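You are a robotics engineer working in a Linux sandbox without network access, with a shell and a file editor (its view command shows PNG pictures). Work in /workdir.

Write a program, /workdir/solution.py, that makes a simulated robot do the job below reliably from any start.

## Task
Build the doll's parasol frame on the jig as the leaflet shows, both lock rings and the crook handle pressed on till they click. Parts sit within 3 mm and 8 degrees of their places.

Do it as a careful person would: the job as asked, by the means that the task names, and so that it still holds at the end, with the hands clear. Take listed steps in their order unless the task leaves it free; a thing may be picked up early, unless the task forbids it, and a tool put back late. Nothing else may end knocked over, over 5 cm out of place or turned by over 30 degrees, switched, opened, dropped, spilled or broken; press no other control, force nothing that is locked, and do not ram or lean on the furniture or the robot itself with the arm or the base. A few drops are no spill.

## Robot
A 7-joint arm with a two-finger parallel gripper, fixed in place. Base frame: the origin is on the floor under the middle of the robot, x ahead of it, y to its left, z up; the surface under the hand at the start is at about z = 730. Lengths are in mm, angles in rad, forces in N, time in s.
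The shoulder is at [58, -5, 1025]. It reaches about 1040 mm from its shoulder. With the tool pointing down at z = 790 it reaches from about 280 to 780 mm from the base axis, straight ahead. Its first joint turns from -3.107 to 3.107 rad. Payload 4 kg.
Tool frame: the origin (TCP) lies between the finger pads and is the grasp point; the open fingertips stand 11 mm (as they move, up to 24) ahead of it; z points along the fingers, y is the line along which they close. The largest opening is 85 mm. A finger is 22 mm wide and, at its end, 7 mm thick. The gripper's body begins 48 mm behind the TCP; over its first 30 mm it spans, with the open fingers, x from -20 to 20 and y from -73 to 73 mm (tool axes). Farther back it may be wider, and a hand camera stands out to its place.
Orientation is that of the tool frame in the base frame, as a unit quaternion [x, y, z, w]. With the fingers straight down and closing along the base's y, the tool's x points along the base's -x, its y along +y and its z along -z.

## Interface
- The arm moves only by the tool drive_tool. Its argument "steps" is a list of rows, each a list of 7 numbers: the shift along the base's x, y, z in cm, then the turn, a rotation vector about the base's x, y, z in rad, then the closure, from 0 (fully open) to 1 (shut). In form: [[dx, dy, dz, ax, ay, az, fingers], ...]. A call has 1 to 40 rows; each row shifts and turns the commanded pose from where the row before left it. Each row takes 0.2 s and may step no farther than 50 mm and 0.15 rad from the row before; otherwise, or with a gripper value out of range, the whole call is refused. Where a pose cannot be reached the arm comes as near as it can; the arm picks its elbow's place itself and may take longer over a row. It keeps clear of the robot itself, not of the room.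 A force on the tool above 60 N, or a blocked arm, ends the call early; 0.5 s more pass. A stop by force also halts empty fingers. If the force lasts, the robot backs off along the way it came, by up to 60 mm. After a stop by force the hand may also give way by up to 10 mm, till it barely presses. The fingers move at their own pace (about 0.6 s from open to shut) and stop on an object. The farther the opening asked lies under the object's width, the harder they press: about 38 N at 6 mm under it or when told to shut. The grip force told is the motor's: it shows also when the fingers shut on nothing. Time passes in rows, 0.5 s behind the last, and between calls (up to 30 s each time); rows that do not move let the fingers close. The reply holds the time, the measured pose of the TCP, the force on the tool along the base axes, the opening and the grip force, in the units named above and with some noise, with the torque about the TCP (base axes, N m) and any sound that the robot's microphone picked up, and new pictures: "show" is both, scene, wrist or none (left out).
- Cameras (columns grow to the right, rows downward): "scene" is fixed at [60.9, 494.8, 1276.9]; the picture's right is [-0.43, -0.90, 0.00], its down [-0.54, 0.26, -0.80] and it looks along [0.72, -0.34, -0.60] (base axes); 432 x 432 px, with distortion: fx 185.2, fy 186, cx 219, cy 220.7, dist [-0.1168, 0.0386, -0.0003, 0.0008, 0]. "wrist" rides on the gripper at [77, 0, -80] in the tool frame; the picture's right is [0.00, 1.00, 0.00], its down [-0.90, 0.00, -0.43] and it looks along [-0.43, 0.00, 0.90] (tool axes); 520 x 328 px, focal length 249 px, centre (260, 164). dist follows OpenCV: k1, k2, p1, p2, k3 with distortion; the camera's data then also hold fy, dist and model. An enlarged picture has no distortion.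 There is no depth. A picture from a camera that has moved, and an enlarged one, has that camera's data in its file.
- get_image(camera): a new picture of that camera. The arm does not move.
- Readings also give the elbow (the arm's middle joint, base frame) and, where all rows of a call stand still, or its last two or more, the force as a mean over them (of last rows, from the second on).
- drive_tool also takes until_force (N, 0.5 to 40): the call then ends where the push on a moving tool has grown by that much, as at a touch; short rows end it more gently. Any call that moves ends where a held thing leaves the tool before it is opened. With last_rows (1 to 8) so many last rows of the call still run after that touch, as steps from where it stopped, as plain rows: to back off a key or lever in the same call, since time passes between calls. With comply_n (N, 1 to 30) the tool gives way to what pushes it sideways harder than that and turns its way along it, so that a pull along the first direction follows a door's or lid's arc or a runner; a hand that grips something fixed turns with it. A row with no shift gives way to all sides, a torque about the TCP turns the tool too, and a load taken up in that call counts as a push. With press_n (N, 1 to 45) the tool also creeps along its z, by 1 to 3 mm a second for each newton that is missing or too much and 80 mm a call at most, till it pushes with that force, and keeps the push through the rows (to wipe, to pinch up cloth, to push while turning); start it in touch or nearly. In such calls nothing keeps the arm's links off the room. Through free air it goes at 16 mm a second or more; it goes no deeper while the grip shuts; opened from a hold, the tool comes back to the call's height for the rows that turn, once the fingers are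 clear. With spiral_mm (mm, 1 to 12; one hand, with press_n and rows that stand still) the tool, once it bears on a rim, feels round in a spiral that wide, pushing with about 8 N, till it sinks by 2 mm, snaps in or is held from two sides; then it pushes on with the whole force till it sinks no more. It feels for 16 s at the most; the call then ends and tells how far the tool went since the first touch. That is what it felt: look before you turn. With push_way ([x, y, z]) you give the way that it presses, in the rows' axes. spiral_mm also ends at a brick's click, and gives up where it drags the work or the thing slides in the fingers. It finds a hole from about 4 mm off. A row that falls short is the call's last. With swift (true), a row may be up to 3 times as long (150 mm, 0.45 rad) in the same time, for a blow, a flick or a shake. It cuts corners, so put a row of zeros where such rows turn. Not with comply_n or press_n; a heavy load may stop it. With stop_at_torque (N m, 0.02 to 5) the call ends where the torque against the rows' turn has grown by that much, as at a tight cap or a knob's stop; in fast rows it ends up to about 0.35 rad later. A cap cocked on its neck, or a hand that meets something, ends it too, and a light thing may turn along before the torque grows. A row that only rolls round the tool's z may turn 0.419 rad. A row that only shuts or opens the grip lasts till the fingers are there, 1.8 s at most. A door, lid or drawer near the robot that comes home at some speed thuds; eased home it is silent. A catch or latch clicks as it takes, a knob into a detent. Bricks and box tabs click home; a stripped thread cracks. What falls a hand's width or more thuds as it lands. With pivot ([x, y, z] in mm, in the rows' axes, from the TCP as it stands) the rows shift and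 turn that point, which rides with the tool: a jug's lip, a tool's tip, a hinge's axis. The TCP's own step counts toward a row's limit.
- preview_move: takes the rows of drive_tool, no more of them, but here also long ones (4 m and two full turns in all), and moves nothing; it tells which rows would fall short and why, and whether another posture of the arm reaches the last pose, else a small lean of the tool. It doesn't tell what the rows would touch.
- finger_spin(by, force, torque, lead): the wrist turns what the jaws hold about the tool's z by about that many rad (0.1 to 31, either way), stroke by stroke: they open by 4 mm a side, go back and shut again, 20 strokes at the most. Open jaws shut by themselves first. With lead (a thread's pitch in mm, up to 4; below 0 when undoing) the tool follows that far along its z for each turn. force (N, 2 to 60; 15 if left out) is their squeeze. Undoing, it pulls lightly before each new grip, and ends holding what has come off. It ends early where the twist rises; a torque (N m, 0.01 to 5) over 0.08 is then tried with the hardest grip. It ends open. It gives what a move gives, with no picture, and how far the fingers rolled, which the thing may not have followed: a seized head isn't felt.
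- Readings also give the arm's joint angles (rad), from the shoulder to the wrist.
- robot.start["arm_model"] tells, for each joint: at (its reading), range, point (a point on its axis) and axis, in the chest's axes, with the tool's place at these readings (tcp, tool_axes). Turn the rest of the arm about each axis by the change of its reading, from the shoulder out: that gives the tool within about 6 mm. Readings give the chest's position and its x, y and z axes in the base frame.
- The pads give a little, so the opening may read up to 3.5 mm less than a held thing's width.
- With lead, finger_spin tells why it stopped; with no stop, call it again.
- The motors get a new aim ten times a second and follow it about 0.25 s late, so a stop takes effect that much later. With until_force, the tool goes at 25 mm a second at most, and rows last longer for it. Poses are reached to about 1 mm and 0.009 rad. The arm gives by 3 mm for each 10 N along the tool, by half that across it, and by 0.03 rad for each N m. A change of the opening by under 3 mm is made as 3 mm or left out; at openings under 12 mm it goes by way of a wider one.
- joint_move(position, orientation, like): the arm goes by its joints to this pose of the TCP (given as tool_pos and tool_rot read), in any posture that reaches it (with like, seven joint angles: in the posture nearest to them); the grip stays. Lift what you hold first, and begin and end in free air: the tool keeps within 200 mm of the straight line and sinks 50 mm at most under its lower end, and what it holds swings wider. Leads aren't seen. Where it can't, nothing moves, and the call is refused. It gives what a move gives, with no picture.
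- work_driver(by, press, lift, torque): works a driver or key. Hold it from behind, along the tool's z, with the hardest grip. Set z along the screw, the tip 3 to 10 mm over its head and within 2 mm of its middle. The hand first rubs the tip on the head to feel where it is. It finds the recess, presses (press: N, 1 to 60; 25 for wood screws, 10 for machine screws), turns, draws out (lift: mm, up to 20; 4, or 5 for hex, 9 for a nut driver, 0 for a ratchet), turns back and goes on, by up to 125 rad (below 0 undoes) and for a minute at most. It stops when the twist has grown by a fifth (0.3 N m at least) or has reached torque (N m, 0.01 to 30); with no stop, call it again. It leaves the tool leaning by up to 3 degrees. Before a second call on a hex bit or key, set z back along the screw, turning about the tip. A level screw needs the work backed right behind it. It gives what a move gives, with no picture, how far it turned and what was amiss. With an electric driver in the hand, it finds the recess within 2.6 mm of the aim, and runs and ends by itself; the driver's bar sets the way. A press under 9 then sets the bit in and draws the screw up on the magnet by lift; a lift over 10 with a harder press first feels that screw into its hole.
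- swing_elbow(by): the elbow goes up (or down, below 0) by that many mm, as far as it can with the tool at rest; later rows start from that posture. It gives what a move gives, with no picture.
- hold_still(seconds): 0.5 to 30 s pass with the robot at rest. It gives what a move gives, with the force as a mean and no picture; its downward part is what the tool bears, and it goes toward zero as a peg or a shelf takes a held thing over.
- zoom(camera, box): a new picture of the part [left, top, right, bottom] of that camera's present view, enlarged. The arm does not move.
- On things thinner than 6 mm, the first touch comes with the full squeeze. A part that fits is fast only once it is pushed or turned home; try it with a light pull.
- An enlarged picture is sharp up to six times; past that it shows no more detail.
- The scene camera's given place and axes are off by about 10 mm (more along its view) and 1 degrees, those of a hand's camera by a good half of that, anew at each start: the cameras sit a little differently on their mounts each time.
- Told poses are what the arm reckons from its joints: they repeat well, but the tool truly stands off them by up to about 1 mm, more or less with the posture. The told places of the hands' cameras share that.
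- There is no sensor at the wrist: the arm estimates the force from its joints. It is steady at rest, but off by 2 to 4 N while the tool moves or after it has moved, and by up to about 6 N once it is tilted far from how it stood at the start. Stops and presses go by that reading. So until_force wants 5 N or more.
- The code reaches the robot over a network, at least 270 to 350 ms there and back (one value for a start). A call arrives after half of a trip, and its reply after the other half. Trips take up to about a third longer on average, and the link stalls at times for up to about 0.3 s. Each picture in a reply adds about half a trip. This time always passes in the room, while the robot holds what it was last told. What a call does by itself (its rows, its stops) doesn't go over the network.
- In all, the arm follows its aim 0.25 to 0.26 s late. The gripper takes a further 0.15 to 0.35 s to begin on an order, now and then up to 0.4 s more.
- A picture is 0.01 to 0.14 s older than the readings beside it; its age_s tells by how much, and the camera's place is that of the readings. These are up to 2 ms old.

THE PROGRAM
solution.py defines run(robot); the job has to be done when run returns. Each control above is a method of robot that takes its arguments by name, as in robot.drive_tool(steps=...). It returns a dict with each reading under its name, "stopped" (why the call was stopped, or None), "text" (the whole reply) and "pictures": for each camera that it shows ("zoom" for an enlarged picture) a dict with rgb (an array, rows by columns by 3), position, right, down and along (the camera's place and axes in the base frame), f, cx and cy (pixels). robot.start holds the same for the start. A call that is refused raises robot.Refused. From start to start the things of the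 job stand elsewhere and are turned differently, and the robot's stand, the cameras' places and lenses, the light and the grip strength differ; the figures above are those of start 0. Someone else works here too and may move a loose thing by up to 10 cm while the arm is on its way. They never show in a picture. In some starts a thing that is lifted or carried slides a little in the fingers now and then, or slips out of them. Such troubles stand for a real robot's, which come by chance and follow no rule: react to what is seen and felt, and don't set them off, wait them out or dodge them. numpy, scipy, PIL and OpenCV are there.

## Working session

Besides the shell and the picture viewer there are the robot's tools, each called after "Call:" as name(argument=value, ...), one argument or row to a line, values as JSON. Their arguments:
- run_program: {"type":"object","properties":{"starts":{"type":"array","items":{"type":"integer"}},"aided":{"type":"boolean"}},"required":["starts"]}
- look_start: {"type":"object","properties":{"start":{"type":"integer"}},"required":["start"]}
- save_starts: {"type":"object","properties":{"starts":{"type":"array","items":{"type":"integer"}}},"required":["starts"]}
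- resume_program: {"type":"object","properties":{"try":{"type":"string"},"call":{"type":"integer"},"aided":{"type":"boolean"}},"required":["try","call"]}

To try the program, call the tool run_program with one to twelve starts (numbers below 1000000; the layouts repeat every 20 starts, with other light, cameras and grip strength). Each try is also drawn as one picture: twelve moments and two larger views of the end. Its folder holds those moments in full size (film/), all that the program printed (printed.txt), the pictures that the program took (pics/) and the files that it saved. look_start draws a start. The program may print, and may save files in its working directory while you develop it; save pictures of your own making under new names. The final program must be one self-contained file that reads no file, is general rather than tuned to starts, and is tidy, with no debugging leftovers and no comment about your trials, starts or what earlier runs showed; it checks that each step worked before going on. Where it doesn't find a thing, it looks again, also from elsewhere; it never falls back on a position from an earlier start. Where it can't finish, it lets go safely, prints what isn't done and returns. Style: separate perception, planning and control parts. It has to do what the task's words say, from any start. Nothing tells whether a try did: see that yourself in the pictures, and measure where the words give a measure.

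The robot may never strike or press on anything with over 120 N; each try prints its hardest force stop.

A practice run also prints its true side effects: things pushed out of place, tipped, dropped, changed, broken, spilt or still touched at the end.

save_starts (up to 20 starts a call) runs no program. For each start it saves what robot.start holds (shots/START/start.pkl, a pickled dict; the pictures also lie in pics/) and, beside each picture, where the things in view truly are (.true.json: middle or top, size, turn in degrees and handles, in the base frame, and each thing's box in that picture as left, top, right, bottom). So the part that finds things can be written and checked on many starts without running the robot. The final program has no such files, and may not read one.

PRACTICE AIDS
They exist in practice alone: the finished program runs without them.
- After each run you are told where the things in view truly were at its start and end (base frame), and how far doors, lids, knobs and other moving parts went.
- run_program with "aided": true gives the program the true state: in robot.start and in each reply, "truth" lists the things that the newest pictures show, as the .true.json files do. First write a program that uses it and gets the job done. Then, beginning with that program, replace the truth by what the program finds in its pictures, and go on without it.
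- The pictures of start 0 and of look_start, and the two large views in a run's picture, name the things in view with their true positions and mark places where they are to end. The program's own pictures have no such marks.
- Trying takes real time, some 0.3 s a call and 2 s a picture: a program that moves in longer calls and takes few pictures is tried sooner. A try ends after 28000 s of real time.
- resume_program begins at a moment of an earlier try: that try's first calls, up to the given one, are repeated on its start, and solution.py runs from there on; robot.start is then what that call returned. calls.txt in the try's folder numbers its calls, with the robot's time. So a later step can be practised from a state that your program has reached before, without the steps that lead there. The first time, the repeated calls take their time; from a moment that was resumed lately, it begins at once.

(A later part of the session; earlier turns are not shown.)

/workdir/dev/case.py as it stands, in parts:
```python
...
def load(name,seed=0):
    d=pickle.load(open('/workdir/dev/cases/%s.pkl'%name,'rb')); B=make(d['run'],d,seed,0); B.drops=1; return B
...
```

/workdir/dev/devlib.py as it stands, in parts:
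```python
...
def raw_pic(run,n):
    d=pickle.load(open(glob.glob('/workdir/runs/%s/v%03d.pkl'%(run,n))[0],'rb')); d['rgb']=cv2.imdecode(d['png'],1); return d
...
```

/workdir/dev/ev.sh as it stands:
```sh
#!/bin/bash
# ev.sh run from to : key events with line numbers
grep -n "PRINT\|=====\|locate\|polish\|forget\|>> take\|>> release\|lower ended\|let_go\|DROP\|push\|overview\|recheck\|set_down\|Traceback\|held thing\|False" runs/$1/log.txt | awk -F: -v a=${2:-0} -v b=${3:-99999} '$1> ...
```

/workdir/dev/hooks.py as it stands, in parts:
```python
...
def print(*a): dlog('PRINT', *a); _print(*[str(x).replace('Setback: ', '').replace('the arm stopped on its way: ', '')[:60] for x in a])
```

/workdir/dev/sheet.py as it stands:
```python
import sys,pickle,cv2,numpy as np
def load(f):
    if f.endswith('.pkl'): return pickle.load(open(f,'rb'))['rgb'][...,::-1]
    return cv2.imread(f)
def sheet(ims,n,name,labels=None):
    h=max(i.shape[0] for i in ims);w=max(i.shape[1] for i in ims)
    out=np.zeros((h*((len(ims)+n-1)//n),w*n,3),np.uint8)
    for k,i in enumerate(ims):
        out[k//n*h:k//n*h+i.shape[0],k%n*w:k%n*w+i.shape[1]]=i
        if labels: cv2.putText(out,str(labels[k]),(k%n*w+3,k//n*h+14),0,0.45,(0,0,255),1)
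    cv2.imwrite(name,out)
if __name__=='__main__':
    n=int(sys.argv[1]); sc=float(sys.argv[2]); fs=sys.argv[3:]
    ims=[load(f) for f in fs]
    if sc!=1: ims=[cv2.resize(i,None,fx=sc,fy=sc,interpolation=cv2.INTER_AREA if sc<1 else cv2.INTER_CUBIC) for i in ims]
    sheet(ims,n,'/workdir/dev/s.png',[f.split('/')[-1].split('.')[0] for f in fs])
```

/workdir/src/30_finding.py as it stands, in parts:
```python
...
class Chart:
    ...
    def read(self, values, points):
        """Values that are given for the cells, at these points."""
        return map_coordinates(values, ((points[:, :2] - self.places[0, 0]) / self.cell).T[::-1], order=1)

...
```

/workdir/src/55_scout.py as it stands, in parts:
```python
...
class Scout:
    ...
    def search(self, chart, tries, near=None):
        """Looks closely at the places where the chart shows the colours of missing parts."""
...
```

View /workdir/runs/027_start10/film.png

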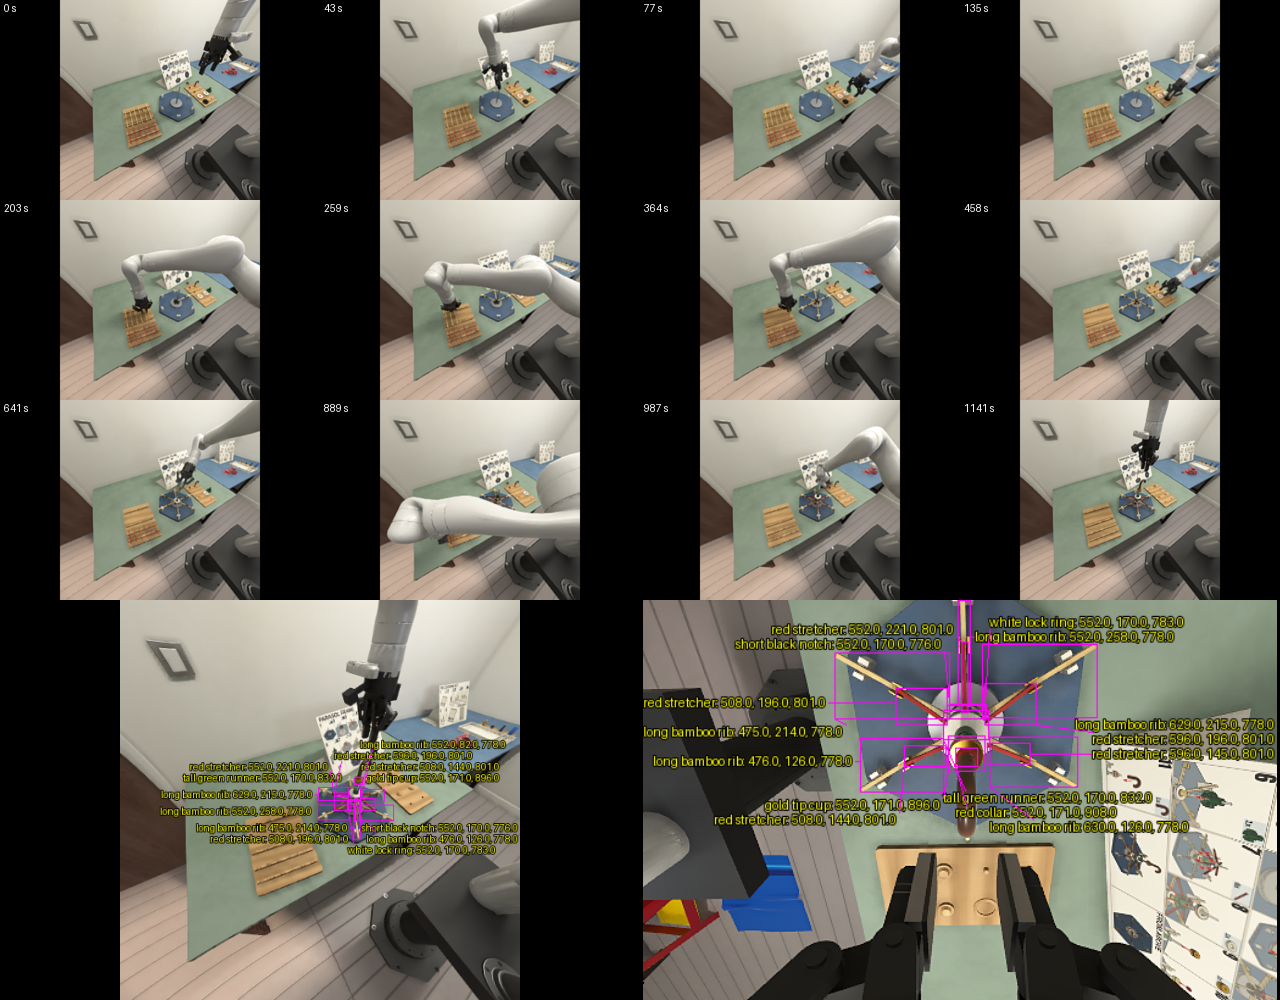

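```bash
cd /workdir; W=150 dev/ev.sh 027_start10 400 480; sed -n 376,382p runs/027_start10/log.txt | cut -c1-200; ls runs/027_start10/film
```

```text
401:fit74 locate sleeve FOUND mid [621.34 -121.75 750.73] up [1 0 -0.01] | 1.01/0.67/0* 1.00/0.67/0 1.00/0.66/0 1.00/0.66/0 0.62/0.29/22 0.61/0.28/22
404:fit75 polish sleeve FOUND mid [621.43 -121.73 751.05] up [1 0 0] moved 0 | 1.03/0.69 rival
405:= 8 sleeve
409: #238 588.0s drive_tool8 up0 {'press_n': 5.0, 'push_way': [0, 0, -1], 'until_force': 16.0} pos [596.1 -123 782.5] F [2.8 -0.2 5 ] w 0.0 
411:forget sleeve [593 -122 751]
417:fit76 locate sleeve FOUND mid [595.93 -122.25 751.29] up [1 0 0] | 1.03/0.69/0* 1.03/0.69/0 1.02/0.68/0 0.65/0.32/22 0.64/0.31/22 0.63/0.30/22
420:fit77 polish sleeve FOUND mid [595.95 -122.19 751.15] up [1 0 0] moved 0 | 1.06/0.71 rival
421:take sleeve at [596 -122 751] up [1 0 0] w 17.6 at [18 0 29] z [-0.71 0 -0.71] cost 1.9 waycost 0.5
443:<< lower ended 112.3 []
470:<< lower ended 0.0 []
471:release at [551 171 788] up [0 0 1] tool z [0.31 -0.64 -0.71]
478:= 9 runner
479:take runner at [533 -240 752] up [0 0 1] w 21.0 at [18 0 47] z [-0.71 0 -0.71] cost 1.7 waycost 0.3
>> take sleeve at [ 568. -103.  751.] up [1.   0.02 0.  ] w 17.6 at [18.  0. 29.] z [-0.71 -0.   -0.71] cost 1.9 waycost 0.9
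  #221 545.6s drive_tool13 up-1  pos [578.5 -87.8 806.7] F [ 0.8 -0.6  0.7] w 30.0  
  pic65 #222 zoom 5.8 view-aim [-0.3   0.9  -0.05] q [ 0.41  1.24  0.74  0.99 -0.06  1.52 -2.13]
fit68 take sleeve False d [-0.01  0.55  2.64  0.43 -0.01  0.  ] | 0.03
>> forget sleeve [ 570. -101.  751.]
!! take: the sleeve isn't where it was
PRINT Setback: the sleeve isn't where it was
00_0s.png
01_43s.png
02_77s.png
03_135s.png
04_203s.png
05_259s.png
06_364s.png
07_458s.png
08_641s.png
09_889s.png
10_987s.png
11_1141s.png
```

```bash
cd /workdir; grep -H "PRINT.*\(isn't where it was$\|has shifted\)" runs/02*/log.txt | cut -c6-100; ls runs/027_start10 | grep -v "^[fv][0-9]"; cat > dev/chk.py <<'E'
"""end-state check from the aided truth of the last pictures + summary of setbacks"""
import sys,glob,pickle,re,numpy as np,collections
EXP={'notch':776,'sleeve':799,'runner':832,'cup':896.5,'collar':908.5,'handle':948}
for run in sorted(sum([glob.glob('/workdir/runs/%s*'%a) for a in sys.argv[1:]],[])):
    F=sorted(glob.glob(run+'/v*.pkl')); log=open(run+'/log.txt').read()
    seen={}; bad=[]
    Ts=[pickle.load(open(f,'rb'))['truth'] or [] for f in F[-14:]]
    notch=[t for T in Ts for t in T if t['name'].endswith('notch')]
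    if notch:
        c=np.array(notch[-1]['centre'][:2]); yaw=notch[-1]['yaw']
        for T in Ts:
            for t in T:
                k=t['name'].split()[-1]; d=np.array(t['centre'][:2])-c; z=t['centre'][2]; r=np.hypot(*d); b=np.degrees(np.arctan2(d[1],d[0]))
                if k in('rib','stretcher'):
                    slot=round((b-yaw)/60)%6; R,Z,TL=(88.3,778,0) if k=='rib' else (51,801,28)
                    off=np.hypot(r-R,np.radians((b-yaw+30)%60-30)*r); ang=abs((t['yaw']-b+180)%360-180); tl=min(abs(t['tilt']-TL),abs(180-t['tilt']-TL) if k!='rib' else 999)
                    if r<130: seen[k,slot]=(max(off,abs(z-Z)),max(ang,tl))
                elif k=='ring':
                    if r<30: seen[k,z>800]=(max(r,abs(z-(828.6 if z>800 else 782.6))),min(t['tilt'],180-t['tilt']))
                elif k in EXP:
                    a=t['tilt'] if k not in('sleeve','collar') else min(t['tilt'],180-t['tilt'])
                    if k=='handle': a=max(a,abs((t['yaw']-yaw+30)%60-30)); r=abs(r-18)
                    seen[k,0]=(max(r,abs(z-EXP[k])),a)
    worst=max(seen.items(),key=lambda kv:max(kv[1][0]/3,kv[1][1]/8)) if seen else None
    P=[l[6:] for l in log.split('\n') if l.startswith('PRINT')]
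    S=collections.Counter('slip' if 'held thing' in p else p.replace('Setback: ','')[:50] for p in P[:-1])
    t=re.findall(r'#\d+ ([\d.]+)s',log)[-1]
    print(run.split('/')[-1],'%d/20'%len(seen),worst and '%s %.1fmm %.0fdeg'%(worst[0][0],*worst[1]),'snaps',log.count("heard: snap\n"),t,P[-1][:20],dict(S) or '')
E
python3 dev/chk.py 027 026
```

```text
022_start7/log.txt:PRINT Setback: the stretcher isn't where it was
023_start0/log.txt:PRINT Setback: the notch isn't where it was
025_start8/log.txt:PRINT Setback: the stretcher has shifted
025_start8/log.txt:PRINT Setback: the stretcher has shifted
025_start8/log.txt:PRINT Setback: the stretcher has shifted
025_start8/log.txt:PRINT Setback: the stretcher has shifted
025_start8/log.txt:PRINT Setback: the stretcher has shifted
025_start8/log.txt:PRINT Stopped: the stretcher has shifted
027_start0/log.txt:PRINT Setback: the notch isn't where it was
027_start10/log.txt:PRINT Setback: the sleeve isn't where it was
calls.txt
film
film.png
log.txt
pics
printed.txt
solution.py
026_start12 16/20 stretcher 1.7mm 2deg snaps 3 1025.4 The frame is built. {"the lock ring wouldn't go into its place": 2, 'slip': 1, 'the robot refused a move: it found no way there; n': 1}
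026_start13 20/20 rib 1.5mm 0deg snaps 3 809.8 The frame is built. 
026_start14 18/20 rib 1.8mm 0deg snaps 3 862.4 The frame is built. {'slip': 1}
026_start16 20/20 stretcher 1.4mm 2deg snaps 3 907.1 The frame is built. 
026_start18 10/20 cup 451.9mm 0deg snaps 0 437.7 Not done: rib, rib,  {'the robot refused a move: it found no way there; n': 8, 'Stopped: the robot refused a move: it found no way': 1}
026_start19 20/20 stretcher 1.7mm 2deg snaps 3 893.8 The frame is built. 
027_start0 19/20 rib 1.7mm 0deg snaps 3 867.7 The frame is built. {"the notch isn't where it was": 1}
027_start10 17/20 rib 1.6mm 0deg snaps 3 1141.0 The frame is built. {'slip': 2, "the sleeve isn't where it was": 1}
027_start12 17/20 rib 1.6mm 1deg snaps 3 1026.0 The frame is built. {'slip': 4}
027_start18 20/20 stretcher 1.4mm 1deg snaps 2 1064.5 The frame is built. {'slip': 2}
027_start3 17/20 rib 2.7mm 1deg snaps 3 934.6 The frame is built. {'slip': 1}
027_start7 17/20 rib 1.7mm 0deg snaps 3 856.4 The frame is built. 
```

```bash
cd /workdir; grep -n "heard\|press ended" runs/027_start18/log.txt | cut -c1-200; W=150 dev/ev.sh 027_start18 341 400;  W=150 dev/ev.sh 027_start3 | grep -A1 -B0 "lower ended" | grep lower | tr '\n' ' '
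```

```text
285:  #172 427.3s drive_tool26 up210  pos [ 595.6  159.8 1020.5] F [ 2.4 -2.2 -1. ] w 36.3 stopped in row 21: the held thing left the tool heard: thud
357:<< lower ended -0.1 ['heard: thud']
384:<< press ended 1.0 []
648:  #377 958.0s drive_tool12 up1 {'until_force': 27} pos [600.5 175.1 846.5] F [-5.4 -1.8 23.7] w 50.1  heard: snap
650:<< press ended 1.0 ['heard: snap']
723:  #421 1056.2s drive_tool12 up1 {'until_force': 27} pos [602.1 166.2 971.1] F [-5.5 -3.4 24. ] w 13.2  heard: snap
725:<< press ended 1.0 ['heard: snap']
341:take lock ring at [664 95 751] up [0 0 1] w 50.0 at [0 0 22] z [0 0 -1] cost 1.0 waycost 1.4
349:set_down 
357:<< lower ended -0.1 ['heard: thud']
358:release at [500 -375 730] up [0 0 1] tool z [0 0 -1]
362:take lock ring at [500 -375 734] up [0 0 1] w 50.0 at [8 0 24] z [-0.69 0 -0.72] cost 2.5 waycost 0.2
377:<< lower ended 0.2 []
385:release at [602 171 778] up [0 0 1] tool z [0 0.69 -0.72]
392:= 8 sleeve
393:take sleeve at [632 -72 753] up [0 0 1] w 17.6 at [18 0 29] z [-0.71 0 -0.71] cost 1.9 waycost 0.2
81:<< lower ended 0.0 [] 105:<< lower ended 0.8 [] 129:<< lower ended 0.4 [] 153:<< lower ended 0.1 [] 177:<< lower ended 1.1 [] 201:<< lower ended 0.4 [] 226:<< lower ended -1.2 [] 275:<< lower ended 1.2 [] 302:<< lower ended 31.4 [] 319:<< lower ended 0.1 [] 343:<< lower ended -0.2 [] 367:<< lower ended -0.1 [] 391:<< lower ended 0.2 [] 415:<< lower ended -0.3 [] 439:<< lower ended 0.4 [] 463:<< lower ended 0.2 [] 517:<< lower ended 2.2 [] 555:<< lower ended 1.3 [] 582:<< lower ended -0.1 [] 606:<< lower ended -0.1 [] 635:<< lower ended 13.4 [] 651:<< lower ended 13.7 [] 665:<< lower ended 0.1 [] 
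```

```bash
cd /workdir; sed -n 362,391p runs/027_start18/log.txt | cut -c1-220; echo; sed -n 292,320p runs/027_start3/log.txt | cut -c1-200;  sed -n 615,672p runs/027_start3/log.txt | cut -c1-200
```

```text
>> take lock ring at [ 500. -375.  734.] up [0. 0. 1.] w 50.0 at [ 8.  0. 24.] z [-0.69 -0.   -0.72] cost 2.5 waycost 0.2
  #210 529.3s drive_tool9 up1  pos [ 494.8 -378.9  791.9] F [-0.6 -0.9 -1.3] w 62.1  
  pic61 #211 zoom 4.4 view-aim [1.06 0.9  0.21] q [-0.88  1.    0.38  1.5  -1.23  1.22 -0.71]
fit71 take lockring True d [-0.7  -0.31  0.23 -0.03  0.09  0.  ] | 1.00
  #212 532.0s drive_tool2 up0  pos [ 494.  -379.9  792.3] F [-0.3 -0.6 -1. ] w 62.1  
  #213 534.6s drive_tool9 up-5 {'until_force': 8.0} pos [ 494.5 -379.2  754.6] F [-0.6 -1.2  0. ] w 62.1  
  #214 536.6s drive_tool1 up0  pos [ 494.4 -379.3  754.9] F [-0.6 -0.9 -0.2] w 50.1  
  #215 538.6s drive_tool6 up38  pos [ 493.6 -379.5  793.7] F [-0.8 -1.5 -1.3] w 50.1  
  #216 548.2s drive_tool39 up228  pos [601.5 162.5 961.4] F [-1.5 -0.6  0.3] w 50.1  
  pic62 #217 zoom 4.8 view-aim [-0.27 -0.05  0.64] q [-0.04  0.71  0.11  1.4  -0.88  1.3  -1.08]
  best follow_in_hand lockring 0.78 d [ 0.14 -0.07 -0.86 -0.14  0.04  0.  ] | 0.78 0.78 0.23 0.78 0.78
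fit72 sight lockring 0.78 d [ 0.14 -0.08 -0.86 -0.15  0.04  0.  ] jig 0.76 d [-0.17 -0.06 -0.16  0.    0.    0.  ]
    in hand off grip [ 0.14 -0.08 -0.86 -0.15  0.04  0.  ]
  #218 550.5s drive_tool2 up0  pos [601.7 162.5 961.9] F [-1.7 -0.8  0.2] w 50.1  
  #219 559.0s drive_tool38 up-5 {'until_force': 8.0} pos [602.  163.1 803.5] F [-2.5 -1.6  5.6] w 50.1  
<< lower ended 0.2 []
  #220 562.3s drive_tool12 up1 {'until_force': 27} pos [602.2 163.4 800.5] F [-8.1 -3.2 25.9] w 50.1  
  #221 564.1s drive_tool5 up18  pos [601.9 163.  803.5] F [-2.  -1.2 -0.1] w 50.1  
  #222 567.8s drive_tool14 up-1 {'until_force': 34} pos [602.5 163.  800.3] F [-7.3 -3.7 28.3] w 50.1  
  #223 569.9s drive_tool6 up21  pos [601.8 163.1 803.8] F [-1.9 -1.6 -0.7] w 50.1  
  #224 574.1s drive_tool17 up-1 {'until_force': 40} pos [602.3 162.6 799.7] F [-11.5  -6.4  35.4] w 50.1  
  #225 576.2s drive_tool6 up25  pos [601.9 163.  803.9] F [-1.8 -1.7 -1.3] w 50.1  
<< press ended 1.0 []
>> release at [602. 171. 778.] up [0. 0. 1.] tool z [ 0.    0.69 -0.72]
  #226 577.2s drive_tool1 up0  pos [601.9 163.  803.9] F [-1.8 -1.8 -1.3] w 50.1  
  #227 578.9s drive_tool1 up0  pos [601.9 163.  803.9] F [-2.  -1.7 -0.8] w 62.1  
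  #228 580.8s drive_tool5 up38  pos [601.4 162.9 842. ] F [-1.1 -1.2 -0.6] w 62.1  
  pic63 #229 zoom 4.8 view-aim [-0.56  0.19  0.22] q [-0.05  0.88  0.08  1.5  -0.95  1.11 -0.86]
fit73 check_place lockring worth 0.97 edge 0.72 d [ 0.21  0.08  0.2   0.02  0.05 -0.  ]
<< advance cpu 8.3

  #170 423.0s drive_tool9 up-5 {'until_force': 8.0} pos [564.6 332.  773.5] F [ 0.2  1.5 -0.3] w 29.5  
  #171 424.5s drive_tool1 up0  pos [564.7 332.2 773.9] F [-0.5  1.6 -1. ] w 17.3  
  #172 426.5s drive_tool6 up38  pos [564.3 332.1 811.3] F [-2.1  1.1 -2.1] w 17.3  
  #173 432.5s drive_tool20 up156  pos [368.4 477.1 968. ] F [ 0.2  1.5 -1.3] w 17.3  
  pic50 #174 zoom 3.9 view-aim [-0.23  0.14  0.65] q [ 1.07  0.73 -0.5   1.36  1.    1.4   1.07]
  best follow_in_hand sleeve 0.70 d [-0.13  0.43 -1.3   0.38 -0.75 -0.  ] | 0.57 0.47 0.70 0.57 0.70
fit54 sight sleeve 0.71 d [-0.1   0.43 -1.29  0.38 -0.72  0.  ] jig 0.65 d [ 0.04  0.37 -0.12  0.    0.    0.  ]
    in hand off grip [-0.1   0.43 -1.29  0.38 -0.72  0.  ]
  #175 434.7s drive_tool2 up0  pos [369.5 477.1 967.6] F [-1.3  2.3 -1.7] w 17.3  
  #176 441.6s drive_tool39 up-5 {'until_force': 8.0} pos [368.5 477.5 850.6] F [-1.5  0.6  1.1] w 17.3 stopped in row 30: the force on the tool changed by as much as was asked 
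<< lower ended 31.4 []
  #177 445.2s drive_tool14 up118  pos [369.3 477.2 968.9] F [-0.3  1.2 -0.2] w 17.3  
>> track_jig 
  #178 448.1s drive_tool8 up0  pos [334.7 499.1 936.6] F [-0.2  1.  -0.7] w 17.3  
  pic51 #179 zoom 1.4 view-aim [0.62 0.01 0.64] q [ 1.04  0.82 -0.52  1.15  0.75  1.47  1.02]
  #180 454.0s drive_tool20 up34  pos [351.3 433.  936.3] F [-0.7  0.  -0.3] w 17.3  
  pic52 #181 zoom 1.4 view-aim [-0.56 -0.33  0.33] q [ 0.26  0.61 -1.05  1.84  0.91  0.73  2.44]
fit55 track_jig jig 0.76 d [0.56 0.45 0.   0.   0.   0.  ]
fit56 track_jig jig 0.76 d [0. 0. 0. 0. 0. 0.]
  #182 457.6s swing_elbow {'by': 300} pos [351.5 433.4 936.2] F [-0.9  1.4 -0.3] w 17.3  out of reach, approached as far as the arm can: row 1
  #183 461.9s drive_tool15 up32  pos [368.2 478.5 967.8] F [-2.4  0.6 -1.3] w 17.3  
  pic53 #184 zoom 3.9 view-aim [-0.03  0.78 -0.43] q [1.46 0.67 0.2  1.39 0.61 1.15 1.3 ]
  best follow_in_hand sleeve 0.68 d [-0.01  0.42 -1.4   0.34 -0.92 -0.  ] | 0.56 0.57 0.53 0.56 0.68
fit57 sight sleeve 0.69 d [ 0.03  0.43 -1.37  0.36 -0.81  0.  ] jig 0.64 d [0.16 0.63 0.1  0.   0.   0.  ]
    in hand off grip [ 0.03  0.43 -1.37  0.36 -0.81  0.  ]
  #185 463.8s drive_tool2 up0  pos [369.9 477.5 968. ] F [-1.5  1.1 -1.4] w 17.3  
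  #186 472.7s drive_tool40 up-5 {'until_force': 8.0} pos [368.8 477.6 819.6] F [-3.  -0.8  4.4] w 17.3  
<< lower ended 0.1 []
>> release at [376. 474. 788.] up [0. 0. 1.] tool z [ 0.61 -0.16 -0.78]
>> take crook handle at [683. 308. 774.] up [-0.06  0.    1.  ] w 13.0 at [ 4.  0. 58.] z [ 0. -0. -1.] cost 0.0 waycost 0.7
  #357 862.1s drive_tool10 up-6  pos [674.6 318.  838.4] F [-1.9  2.5 -1.6] w 24.8  
  pic94 #358 zoom 3.6 view-aim [-0.64  0.87  0.81] q [ 0.56  1.17  0.48  0.57 -0.5   1.48 -1.09]
fit100 take crookhandle True d [-0.89  0.59 -1.79  0.25  0.54 -0.39] | 1.04
  #359 863.9s drive_tool2 up-1  pos [675.3 318.4 835.8] F [-2.7  0.1 -1.8] w 24.8  
  #360 866.5s drive_tool9 up-5 {'until_force': 8.0} pos [675.1 318.6 798.7] F [-1.9  2.  -1.9] w 24.8  
  #361 868.8s drive_tool1 up0  pos [675.3 318.7 799.1] F [-4.5  1.5  0.1] w 13.1  
  #362 870.8s drive_tool6 up38  pos [676.1 318.2 836.8] F [-2.1  0.7 -3.1] w 13.1  
  #363 875.4s drive_tool17 up172  pos [ 379.7  472.1 1008.7] F [-0.8  0.7 -1.1] w 13.1  
  pic95 #364 zoom 3.2 view-aim [ 0.72 -0.04  1.2 ] q [ 1.25  0.7   0.6   1.05 -0.37  1.49 -1.53]
  best follow_in_hand crookhandle 0.81 d [  8.54   0.2   -2.01   0.05 -10.23   0.48] | 0.80 0.81 0.74 0.80 0.81
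fit101 sight crookhandle 0.81 d [-0.01  0.1   0.08  0.06 -0.04 -0.07] jig 0.77 d [0.52 0.89 0.19 0.   0.   0.  ]
    in hand off grip [-0.01  0.1   0.08  0.06 -0.04 -0.07]
  #365 878.0s drive_tool3 up1  pos [ 380.5  470.7 1010.5] F [-1.8  1.5 -1.5] w 13.1  
  pic96 #366 zoom 3.0 view-aim [ 0.12 -0.15  1.05] q [ 1.13  0.66  0.53  1.11 -0.5   1.47 -1.43]
  best follow_in_hand crookhandle 0.75 d [-8.05  0.72  2.54  0.64  9.15 -0.71] | 0.72 0.73 0.75 0.73 0.73
fit102 sight crookhandle 0.70 d [-0.28  0.05  0.07 -0.07  0.17 -0.32] jig 0.79 d [ 0.37  0.62 -0.12  0.    0.    0.  ]
    in hand off grip [-0.28  0.05  0.07 -0.07  0.17 -0.32]
  #367 880.0s drive_tool2 up0  pos [ 381.5  471.2 1009.6] F [-2.3  1.  -1.5] w 13.1  
  #368 883.3s drive_tool16 up-5 {'until_force': 8.0} pos [381.3 471.3 986.8] F [-1.5  0.   0.1] w 13.1 stopped in row 12: the force on the tool changed by as much as was asked 
<< lower ended 13.4 []
  #369 885.0s drive_tool4 up23  pos [ 381.   470.1 1009.7] F [-2.6 -0.5 -2.1] w 13.1  
>> track_jig 
  #370 887.3s drive_tool5 up-3  pos [419.2 399.2 985.8] F [-0.7  0.3 -0.4] w 13.1  
  pic97 #371 zoom 1.5 view-aim [-0.43 -1.05 -0.23] q [ 0.91  0.57  0.5   1.41 -0.69  1.31 -1.31]
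  #372 896.8s drive_tool37 up0  pos [302.  431.1 986.2] F [-2.5 -0.7 -0.3] w 13.1  
  pic98 #373 zoom 1.5 view-aim [-0.42 -0.29 -0.26] q [ 0.94  0.32 -0.35  1.78  0.53  0.82  2.08]
fit103 track_jig jig 0.77 d [ 0.44  0.57  0.    0.    0.   -0.  ]
fit104 track_jig jig 0.77 d [0. 0. 0. 0. 0. 0.]
  #374 906.0s drive_tool35 up24  pos [ 382.1  471.5 1009.7] F [-0.9  0.4 -2.8] w 13.1  
  pic99 #375 zoom 3.0 view-aim [1.81 0.7  0.01] q [ 1.1   0.67  0.47  1.09 -0.47  1.47 -1.45]
  best follow_in_hand crookhandle 0.72 d [-6.69  0.63  1.87  0.54  7.56 -0.88] | 0.74 0.72 0.72 0.73 0.74
fit105 sight crookhandle 0.68 d [-0.13  0.25  0.19  0.18  0.31 -0.44] jig 0.81 d [ 0.34  0.51 -0.12  0.    0.    0.  ]
    in hand off grip [-0.13  0.25  0.19  0.18  0.31 -0.44]
  #376 908.4s drive_tool2 up0  pos [ 380.9  472.  1009.7] F [-0.4  0.2 -2.8] w 13.1  
  #377 911.6s drive_tool16 up-5 {'until_force': 8.0} pos [381.3 471.6 987. ] F [-1.2  1.5 -2.8] w 13.1 stopped in row 12: the force on the tool changed by as much as was asked 
<< lower ended 13.7 []
  #378 913.2s drive_tool4 up22  pos [ 379.   471.6 1009. ] F [-0.7  0.9 -2.5] w 13.1  
  #379 914.6s drive_tool2 up0  pos [ 379.6  470.8 1008.5] F [-0.6  1.  -2.2] w 13.1  
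  pic100 #380 zoom 3.0 view-aim [-0.73 -0.11 -0.76] q [ 1.12  0.67  0.5   1.09 -0.47  1.48 -1.45]
  best follow_in_hand crookhandle 0.76 d [-8.18  0.57  2.72  0.49  9.57 -0.85] | 0.75 0.75 0.76 0.75 0.74
fit106 sight crookhandle 0.76 d [ 0.11  0.06 -0.13  0.05 -0.01 -0.02] jig 0.78 d [ 0.31  0.63 -0.12  0.    0.    0.  ]
    in hand off grip [ 0.11  0.06 -0.13  0.05 -0.01 -0.02]
  #381 917.0s drive_tool3 up-0  pos [ 378.5  472.  1009. ] F [-1.2  0.8  0.1] w 13.1  
  pic101 #382 zoom 3.2 view-aim [-0.15  0.4   0.15] q [ 1.22  0.7   0.55  1.03 -0.35  1.51 -1.53]
  best follow_in_hand crookhandle 0.80 d [ 7.18 -0.02 -1.28 -0.13 -8.07  0.21] | 0.74 0.80 0.77 0.79 0.75
fit107 sight crookhandle 0.76 d [ 0.29  0.06 -0.28  0.05 -0.23 -0.07] jig 0.77 d [0.42 0.73 0.07 0.   0.   0.  ]
    in hand off grip [ 0.29  0.06 -0.28  0.05 -0.23 -0.07]
  #383 919.3s drive_tool2 up0  pos [ 380.   472.7 1009. ] F [-2.4  2.2  1.2] w 13.1  
  #384 923.1s drive_tool15 up-5 {'until_force': 8.0} pos [380.  472.9 972.8] F [-4.   0.6  2.8] w 13.1  
<< lower ended 0.1 []
  #385 926.4s drive_tool12 up1 {'until_force': 27} pos [379.8 472.9 971.4] F [-7.7 -3.1 22.5] w 13.1  heard: snap
  #386 928.2s drive_tool5 up18  pos [379.8 473.  971.4] F [-3.9  1.3 -3.3] w 13.1  
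<< press ended 1.0 ['heard: snap']
>> release at [376. 474. 914.] up [0. 0. 1.] tool z [-0.02  0.   -1.  ]
  #387 929.3s drive_tool1 up0  pos [379.8 473.  971.4] F [-4.3  0.8 -4.1] w 13.1  
  #388 930.8s drive_tool1 up0  pos [380.2 473.  973.3] F [-1.9  1.4 -2.1] w 24.8  
  #389 932.6s drive_tool5 up38  pos [ 380.4  472.8 1010.9] F [-1.1  1.2 -2. ] w 24.8  
```

```bash
cd /workdir; grep -H "press ended" runs/02*/log.txt | grep -v snap | cut -c1-100; grep -c "press ended.*snap" runs/02*/log.txt | awk -F: '{s+=$2} END {print s}'; cd dev; cat > t1.py <<'E'
from devlib import *
for run in sorted(glob.glob('/workdir/runs/02[4-7]_*')):
    r=run.split('/')[-1]; n=len(glob.glob(run+'/v*.pkl')); out=set()
    for k in range(1,n+1,2):
        T=pickle.load(open(run+'/v%03d.pkl'%k,'rb'))['truth'] or []
        out|={(t['name'].split()[-1],t['tilt'],t['centre'][2]) for t in T if t['tilt']>100 and t['name'].split()[-1] in('ring','sleeve','collar')}
    print(r,sorted(out))
E
python3 t1.py; ls ../runs/027_start18 | grep "ring"
```

```text
runs/023_start0/log.txt:<< press ended 1.0 []
runs/023_start3/log.txt:<< press ended 1.0 []
runs/027_start18/log.txt:<< press ended 1.0 []
72
024_start3 []
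025_start11 []
025_start4 []
025_start5 []
025_start6 []
025_start8 []
025_start9 []
026_start12 []
026_start13 []
026_start14 []
026_start16 []
026_start18 []
026_start19 []
027_start0 []
027_start10 []
027_start12 [('sleeve', 180, 741.0), ('sleeve', 180, 799.0), ('sleeve', 180, 948.0)]
027_start18 [('ring', 180, 751.0), ('ring', 180, 782.0)]
027_start3 []
027_start7 []
f046_take_lockring.jpg
f055a_locate_lockring.jpg
f055b_locate_lockring.jpg
f056a_polish_lockring.jpg
f056b_polish_lockring.jpg
f056c_polish_lockring.jpg
f069_take_lockring.jpg
f070_sight_lockring.jpg
f071_take_lockring.jpg
f072_sight_lockring.jpg
f073_check_place_lockring.jpg
f111_take_lockring.jpg
f112_sight_lockring.jpg
f113_check_place_lockring.jpg
```

```bash
cd /workdir; for r in 023_start0 023_start3; do echo $r; n=$(grep -n "press ended 1.0 \[\]" runs/$r/log.txt | cut -d: -f1); W=170 dev/ev.sh $r $((n-110)) $((n+3)) | tail -9; sed -n "$((n-9)),${n}p" runs/$r/log.txt | cut -c1-170; done; cd dev; cat > t1.py <<'E'
from devlib import *
ims=[]
for n in (45,55,56,57,61,62,63):
    d=raw_pic('027_start18',n); ims.append(d['rgb'][...,::-1].copy()); cv2.putText(ims[-1],str(n),(5,20),0,0.6,(0,0,255),2)
ims=ims[:6]
cv2.imwrite('s.png',np.vstack([np.hstack(ims[:3]),np.hstack(ims[3:])]))
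E
grep -n "pic\(4[3-9]\|5[0-9]\) \|>> take lock" ../runs/027_start18/log.txt | cut -c1-60; python3 t1.py
```

```text
023_start0
419:DROP lock ring row 12 of 26 at [521 -66 1020]
423:PRINT dropped
425:forget lock ring [8 0 20]
455:fit99 locate lock ring FOUND mid [507.18 -41.34 743.08] up [0.35 0.18 0.92] | 1.20/0.87/0* 1.20/0.87/0 1.20/0.87/0 1.20/0.87/0 1.19/0.87/0 1.19/0.86/0
458:fit100 polish lock ring FOUND mid [507.07 -41.31 743.07] up [0.34 0.18 0.92] moved 0 | 1.16/0.83 rival
459:= 7 lock ring
481:take lock ring at [507 -41 743] up [0.34 0.18 0.92] w 50.0 at [8 0 24] z [-0.69 0 -0.72] cost 2.5 waycost 2.0
496:<< lower ended 0.6 []
504:release at [553 120 778] up [0 0 1] tool z [0.2 -0.66 -0.72]
  #274 752.6s drive_tool2 up0  pos [549.4 128.2 961.3] F [ 2.2 -1.3 -2.5] w 49.5  
  #275 761.4s drive_tool39 up-5 {'until_force': 8.0} pos [550.  128.4 802.3] F [0.1 0.4 1. ] w 49.5 stopped in row 39: the force on the tool changed by as much as was ask
<< lower ended 0.6 []
  #276 764.6s drive_tool12 up-2 {'until_force': 27} pos [549.8 128.1 801.5] F [-0.8  0.5  0.4] w 50.2 stopped in row 12: the force on the tool changed by as much as was a
  #277 765.8s drive_tool2 up0  pos [549.8 127.3 801.8] F [-0.1  1.  -0.5] w 50.2  
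  #278 769.5s drive_tool14 up-1 {'until_force': 34} pos [550.4 127.5 795.8] F [-7.  -0.5 27. ] w 49.5  
  #279 771.5s drive_tool6 up21  pos [550.3 127.3 801.5] F [ 0.   0.4 -1.3] w 49.5  
  #280 775.7s drive_tool17 up-1 {'until_force': 40} pos [550.3 127.4 795.1] F [-7.6 -0.8 35.8] w 49.5  
  #281 777.7s drive_tool6 up25  pos [550.1 127.3 801.7] F [ 0.4  0.  -1.7] w 49.5  
<< press ended 1.0 []
023_start3
319:DROP lock ring row 12 of 26 at [485 320 1020]
323:PRINT dropped
325:forget lock ring [8 0 20]
355:fit76 locate lock ring FOUND mid [480.04 325.19 741.04] up [0.14 -0.24 0.96] | 1.05/0.73/0* 1.05/0.73/0 1.05/0.73/0 1.05/0.73/0 1.05/0.73/0 1.05/0.73/0
358:fit77 polish lock ring FOUND mid [480.36 325.03 740.31] up [0.14 -0.23 0.96] moved 1 | 0.95/0.67 rival
359:= 7 lock ring
381:take lock ring at [480 325 740] up [0.14 -0.23 0.96] w 50.0 at [5 0 25] z [-0.62 0 -0.79] cost 2.1 waycost 0.6
397:<< lower ended 0.5 []
405:release at [375 474 778] up [0 0 1] tool z [-0.45 0.41 -0.79]
  #219 592.3s drive_tool2 up0  pos [380.9 472.1 962.6] F [ 0.9  0.6 -2. ] w 50.0  
  #220 601.0s drive_tool39 up-5 {'until_force': 8.0} pos [380.5 472.6 803.3] F [-0.8 -0.6  3.5] w 50.0  
<< lower ended 0.5 []
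  #221 604.2s drive_tool12 up1 {'until_force': 27} pos [380.7 472.8 799.9] F [-4.6 -5.9 21.8] w 50.0  
  #222 606.2s drive_tool5 up18  pos [380.6 472.4 804.3] F [-1.4 -1.1 -2.6] w 50.0  
  #223 610.0s drive_tool14 up-1 {'until_force': 34} pos [381.  472.8 799.7] F [-5.4 -8.3 24.2] w 50.0  
  #224 612.1s drive_tool6 up21  pos [380.7 472.3 803.7] F [-0.3 -0.8 -3.9] w 50.0  
  #225 616.4s drive_tool17 up-1 {'until_force': 40} pos [381.1 472.6 799.1] F [-3.9 -8.8 29.8] w 50.4  
  #226 618.5s drive_tool6 up25  pos [380.8 472.4 803.5] F [-0.4 -1.  -3.6] w 50.0  
<< press ended 1.0 []
236:  pic43 #147 zoom 1.5 view-aim [-0.03 -0.92  0.3 ] q [ 0
243:  pic44 #153 zoom 1.0 view-aim [-0.66  0.81  1.13] q [ 0
254:  pic45 #159 zoom 1.5 view-aim [-0.29  0.91  0.68] q [ 0
262:  pic46 #162 zoom 1.4 view-aim [ 0.66  1.84 -0.  ] q [-0
265:  pic47 #165 zoom 1.4 view-aim [ 0.75  0.9  -0.14] q [0.
277:>> take lock ring at [562. -72. 752.] up [0. 0. 1.] w 50
279:  pic48 #167 zoom 4.4 view-aim [0.58 0.79 0.18] q [0.5  
293:  pic49 #175 zoom 1.4 view-aim [-0.02  0.68 -0.11] q [0.
295:  pic50 #177 zoom 1.4 view-aim [-0.98  0.64  0.03] q [ 0
299:  pic51 #179 zoom 1.0 view-aim [-0.8   0.49  0.11] q [0.
301:  pic52 #181 zoom 1.0 view-aim [-0.41 -0.07  0.77] q [ 0
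303:  pic53 #183 zoom 1.0 view-aim [-1.03 -0.87  0.95] q [ 0
312:  pic54 #185 zoom 2.6 view-aim [ 0.48 -0.17  0.61] q [ 0
314:  pic55 #187 zoom 2.6 view-aim [-0.57 -0.15 -0.07] q [ 0
319:  pic56 #191 zoom 2.9 view-aim [ 1.64 -0.43 -0.15] q [ 0
325:  pic57 #193 zoom 1.4 view-aim [ 1.   -0.35 -0.03] q [0.
328:  pic58 #196 zoom 1.4 view-aim [ 0.44  1.23 -0.28] q [ 0
341:>> take lock ring at [664.  95. 751.] up [ 0. -0.  1.] w
343:  pic59 #198 zoom 3.8 view-aim [ 0.5   0.05 -0.43] q [ 0
362:>> take lock ring at [ 500. -375.  734.] up [0. 0. 1.] w
632:>> take lock ring at [ 562. -156.  752.] up [0. 0. 1.] w
```

View /workdir/dev/s.png

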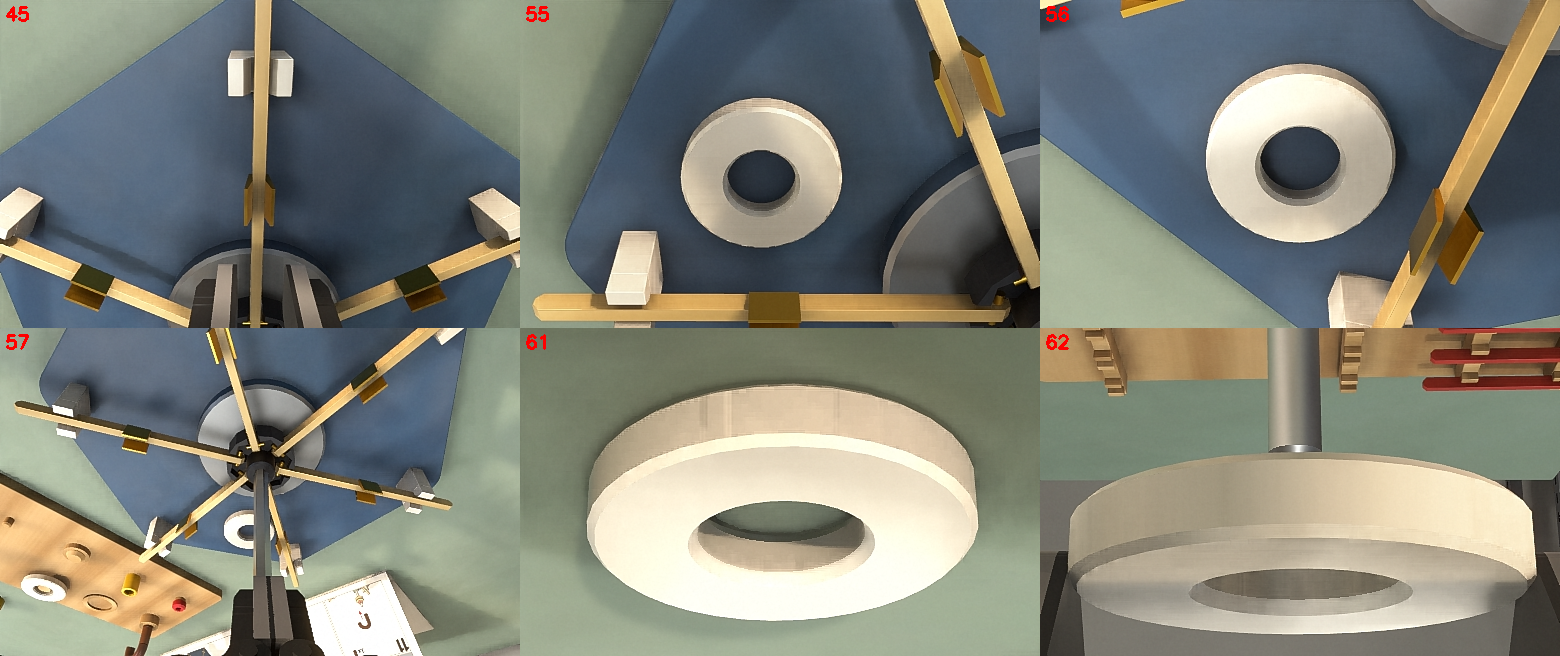

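```bash
cd /workdir/dev; grep -n "pic" ../runs/027_start18/log.txt | awk -F: '$1>630 && $1<660' | cut -c1-50; cat > t1.py <<'E'
from devlib import *
import re
L=open('/workdir/runs/027_start18/log.txt').read().split('\n')
p2=[int(re.search(r'pic(\d+)',l).group(1)) for l in L[632:660] if re.search(r' pic(\d+)',l)]
ims=[]
for n in (48,p2[0],p2[1],59,61,62):
    d=raw_pic('027_start18',n); ims.append(d['rgb'][...,::-1].copy()); cv2.putText(ims[-1],str(n),(5,20),0,0.6,(0,0,255),2)
cv2.imwrite('s.png',np.vstack([np.hstack(ims[:3]),np.hstack(ims[3:])]))
E
python3 t1.py
```

```text
634:  pic97 #368 zoom 4.2 view-aim [-0.14 -0.92 -0
641:  pic98 #374 zoom 4.6 view-aim [0.   0.28 0.28
655:  pic99 #382 zoom 4.6 view-aim [0.71 0.2  0.76
```

View /workdir/dev/s.png

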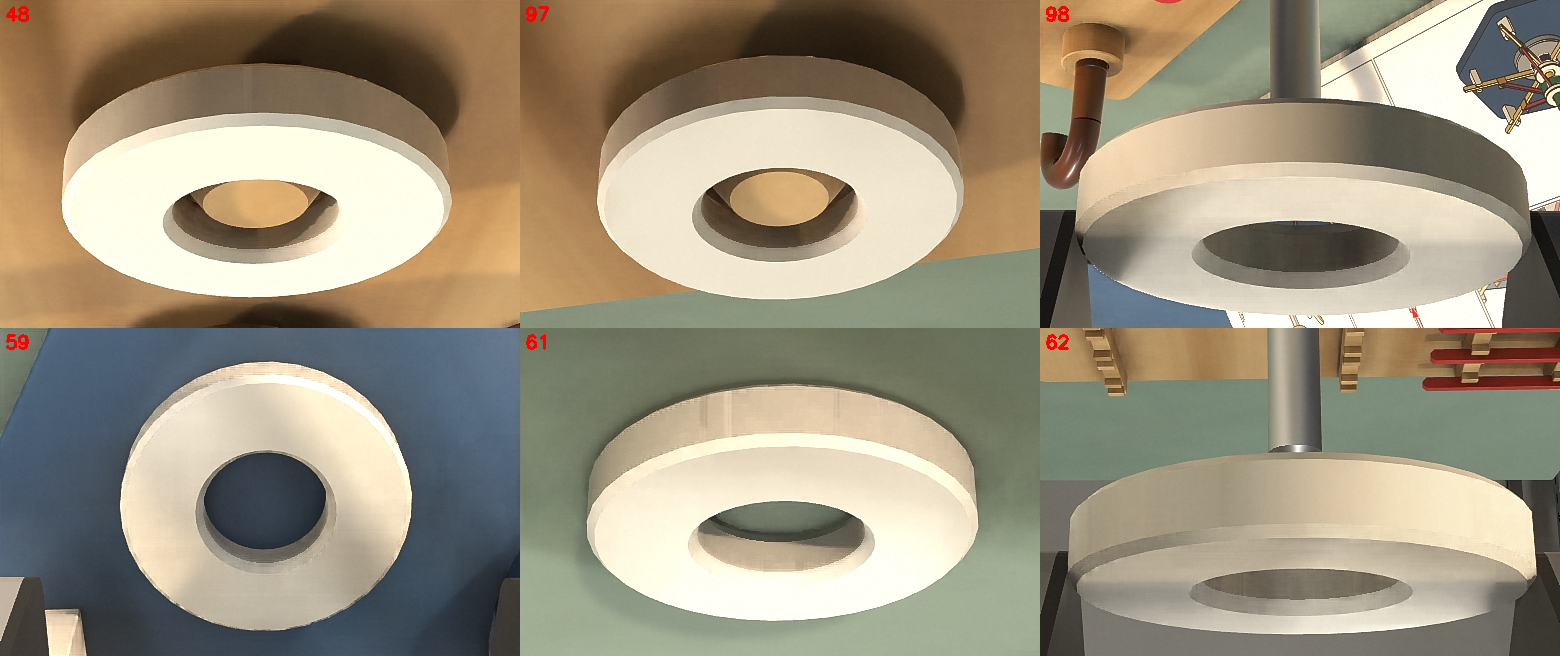

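```bash
cd /workdir/dev; cat > t1.py <<'E'
from devlib import *
for run in sorted(glob.glob('/workdir/runs/02[1-3]_*')):
    r=run.split('/')[-1]; n=len(glob.glob(run+'/v*.pkl')); out=set()
    for k in range(1,n+1):
        T=pickle.load(open(run+'/v%03d.pkl'%k,'rb')).get('truth') or []
        out|={(t['name'].split()[-1],t['tilt'],t['centre'][2]) for t in T if t['tilt']>100 and t['name'].split()[-1] in('ring','sleeve','collar')}
    print(r,sorted(out),open(run+'/log.txt').read().count('forget lock'))
E
python3 t1.py; cd ..; grep -h -A1 "until_force': 27" runs/027*/log.txt | grep -B1 -A0 "drive_tool5\|drive_tool2" | grep "27}" | cut -c1-150 | head -20; grep -h -B1 "lower ended" runs/027_start7/log.txt | sed -n '22,23p;49,50p'
```

```text
021_start3 [] 0
022_start0 [] 0
022_start1 [] 0
022_start10 [] 0
022_start15 [] 9
022_start17 [] 0
022_start2 [] 0
022_start6 [] 1
022_start7 [] 0
023_start0 [('ring', 157, 743.0), ('ring', 180, 782.0)] 1
023_start15 [] 10
023_start3 [] 1
023_start6 [] 0
  #185 463.1s drive_tool12 up-2 {'until_force': 27} pos [554.5 113.1 803.8] F [0.3 0.  1.6] w 49.5 stopped in row 11: the force on the tool changed by
  #318 762.5s drive_tool12 up1 {'until_force': 27} pos [552.4 114.9 846.3] F [-5.4 -2.3 25.6] w 49.5  heard: snap
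  #362 859.8s drive_tool12 up1 {'until_force': 27} pos [552.  117.  970.5] F [-1.3 -2.2  0. ] w 13.2 stopped in row 12: the force on the tool changed 
  #195 488.4s drive_tool12 up1 {'until_force': 27} pos [554.  163.  798.9] F [-4.3 -2.2 20.1] w 50.0  heard: snap
  #390 962.4s drive_tool12 up1 {'until_force': 27} pos [553.8 165.6 845.9] F [-4.7 -2.6 22.8] w 50.0  heard: snap
  #455 1131.6s drive_tool12 up1 {'until_force': 27} pos [552.1 165.8 969.4] F [-5.6 -3.4 23.7] w 13.1  heard: snap
  #172 404.8s drive_tool12 up1 {'until_force': 27} pos [346.5 505.8 800.1] F [-1.9 -5.2 25.3] w 49.9  heard: snap
  #392 921.5s drive_tool12 up1 {'until_force': 27} pos [335.4 510.9 848. ] F [-2.7 -3.7 23.8] w 49.9  heard: snap
  #436 1018.1s drive_tool12 up1 {'until_force': 27} pos [343.  508.  970.9] F [ 0.5 -5.1 24.8] w 13.3  heard: snap
  #220 562.3s drive_tool12 up1 {'until_force': 27} pos [602.2 163.4 800.5] F [-8.1 -3.2 25.9] w 50.1  
  #377 958.0s drive_tool12 up1 {'until_force': 27} pos [600.5 175.1 846.5] F [-5.4 -1.8 23.7] w 50.1  heard: snap
  #421 1056.2s drive_tool12 up1 {'until_force': 27} pos [602.1 166.2 971.1] F [-5.5 -3.4 24. ] w 13.2  heard: snap
  #161 402.5s drive_tool12 up1 {'until_force': 27} pos [368.2 477.9 803.2] F [-6.2 -4.9 25.6] w 49.7  heard: snap
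  #323 788.6s drive_tool12 up1 {'until_force': 27} pos [379.5 471.9 846.1] F [-3.1 -6.1 19.7] w 49.7  heard: snap
  #385 926.4s drive_tool12 up1 {'until_force': 27} pos [379.8 472.9 971.4] F [-7.7 -3.1 22.5] w 13.1  heard: snap
  #160 394.1s drive_tool12 up1 {'until_force': 27} pos [414.8 433.4 798.1] F [-2.3 -5.3 22.8] w 49.7  heard: snap
  #309 750.1s drive_tool12 up1 {'until_force': 27} pos [404.  442.1 844. ] F [-7.2 -1.9 24.3] w 50.0  heard: snap
  #353 847.5s drive_tool12 up1 {'until_force': 27} pos [410.  440.9 972.3] F [-4.4 -2.9 24.6] w 13.3  heard: snap
  #159 390.7s drive_tool39 up-5 {'until_force': 8.0} pos [415.1 433.1 804.1] F [-0.8 -0.7  5.6] w 49.7  
<< lower ended 1.9 []
  #294 713.0s drive_tool29 up-5 {'until_force': 8.0} pos [405.7 442.1 875.9] F [-3.5  0.2 -1.2] w 50.0 stopped in row 23: the force on the tool changed by as much as was asked 
<< lower ended 26.2 []
```

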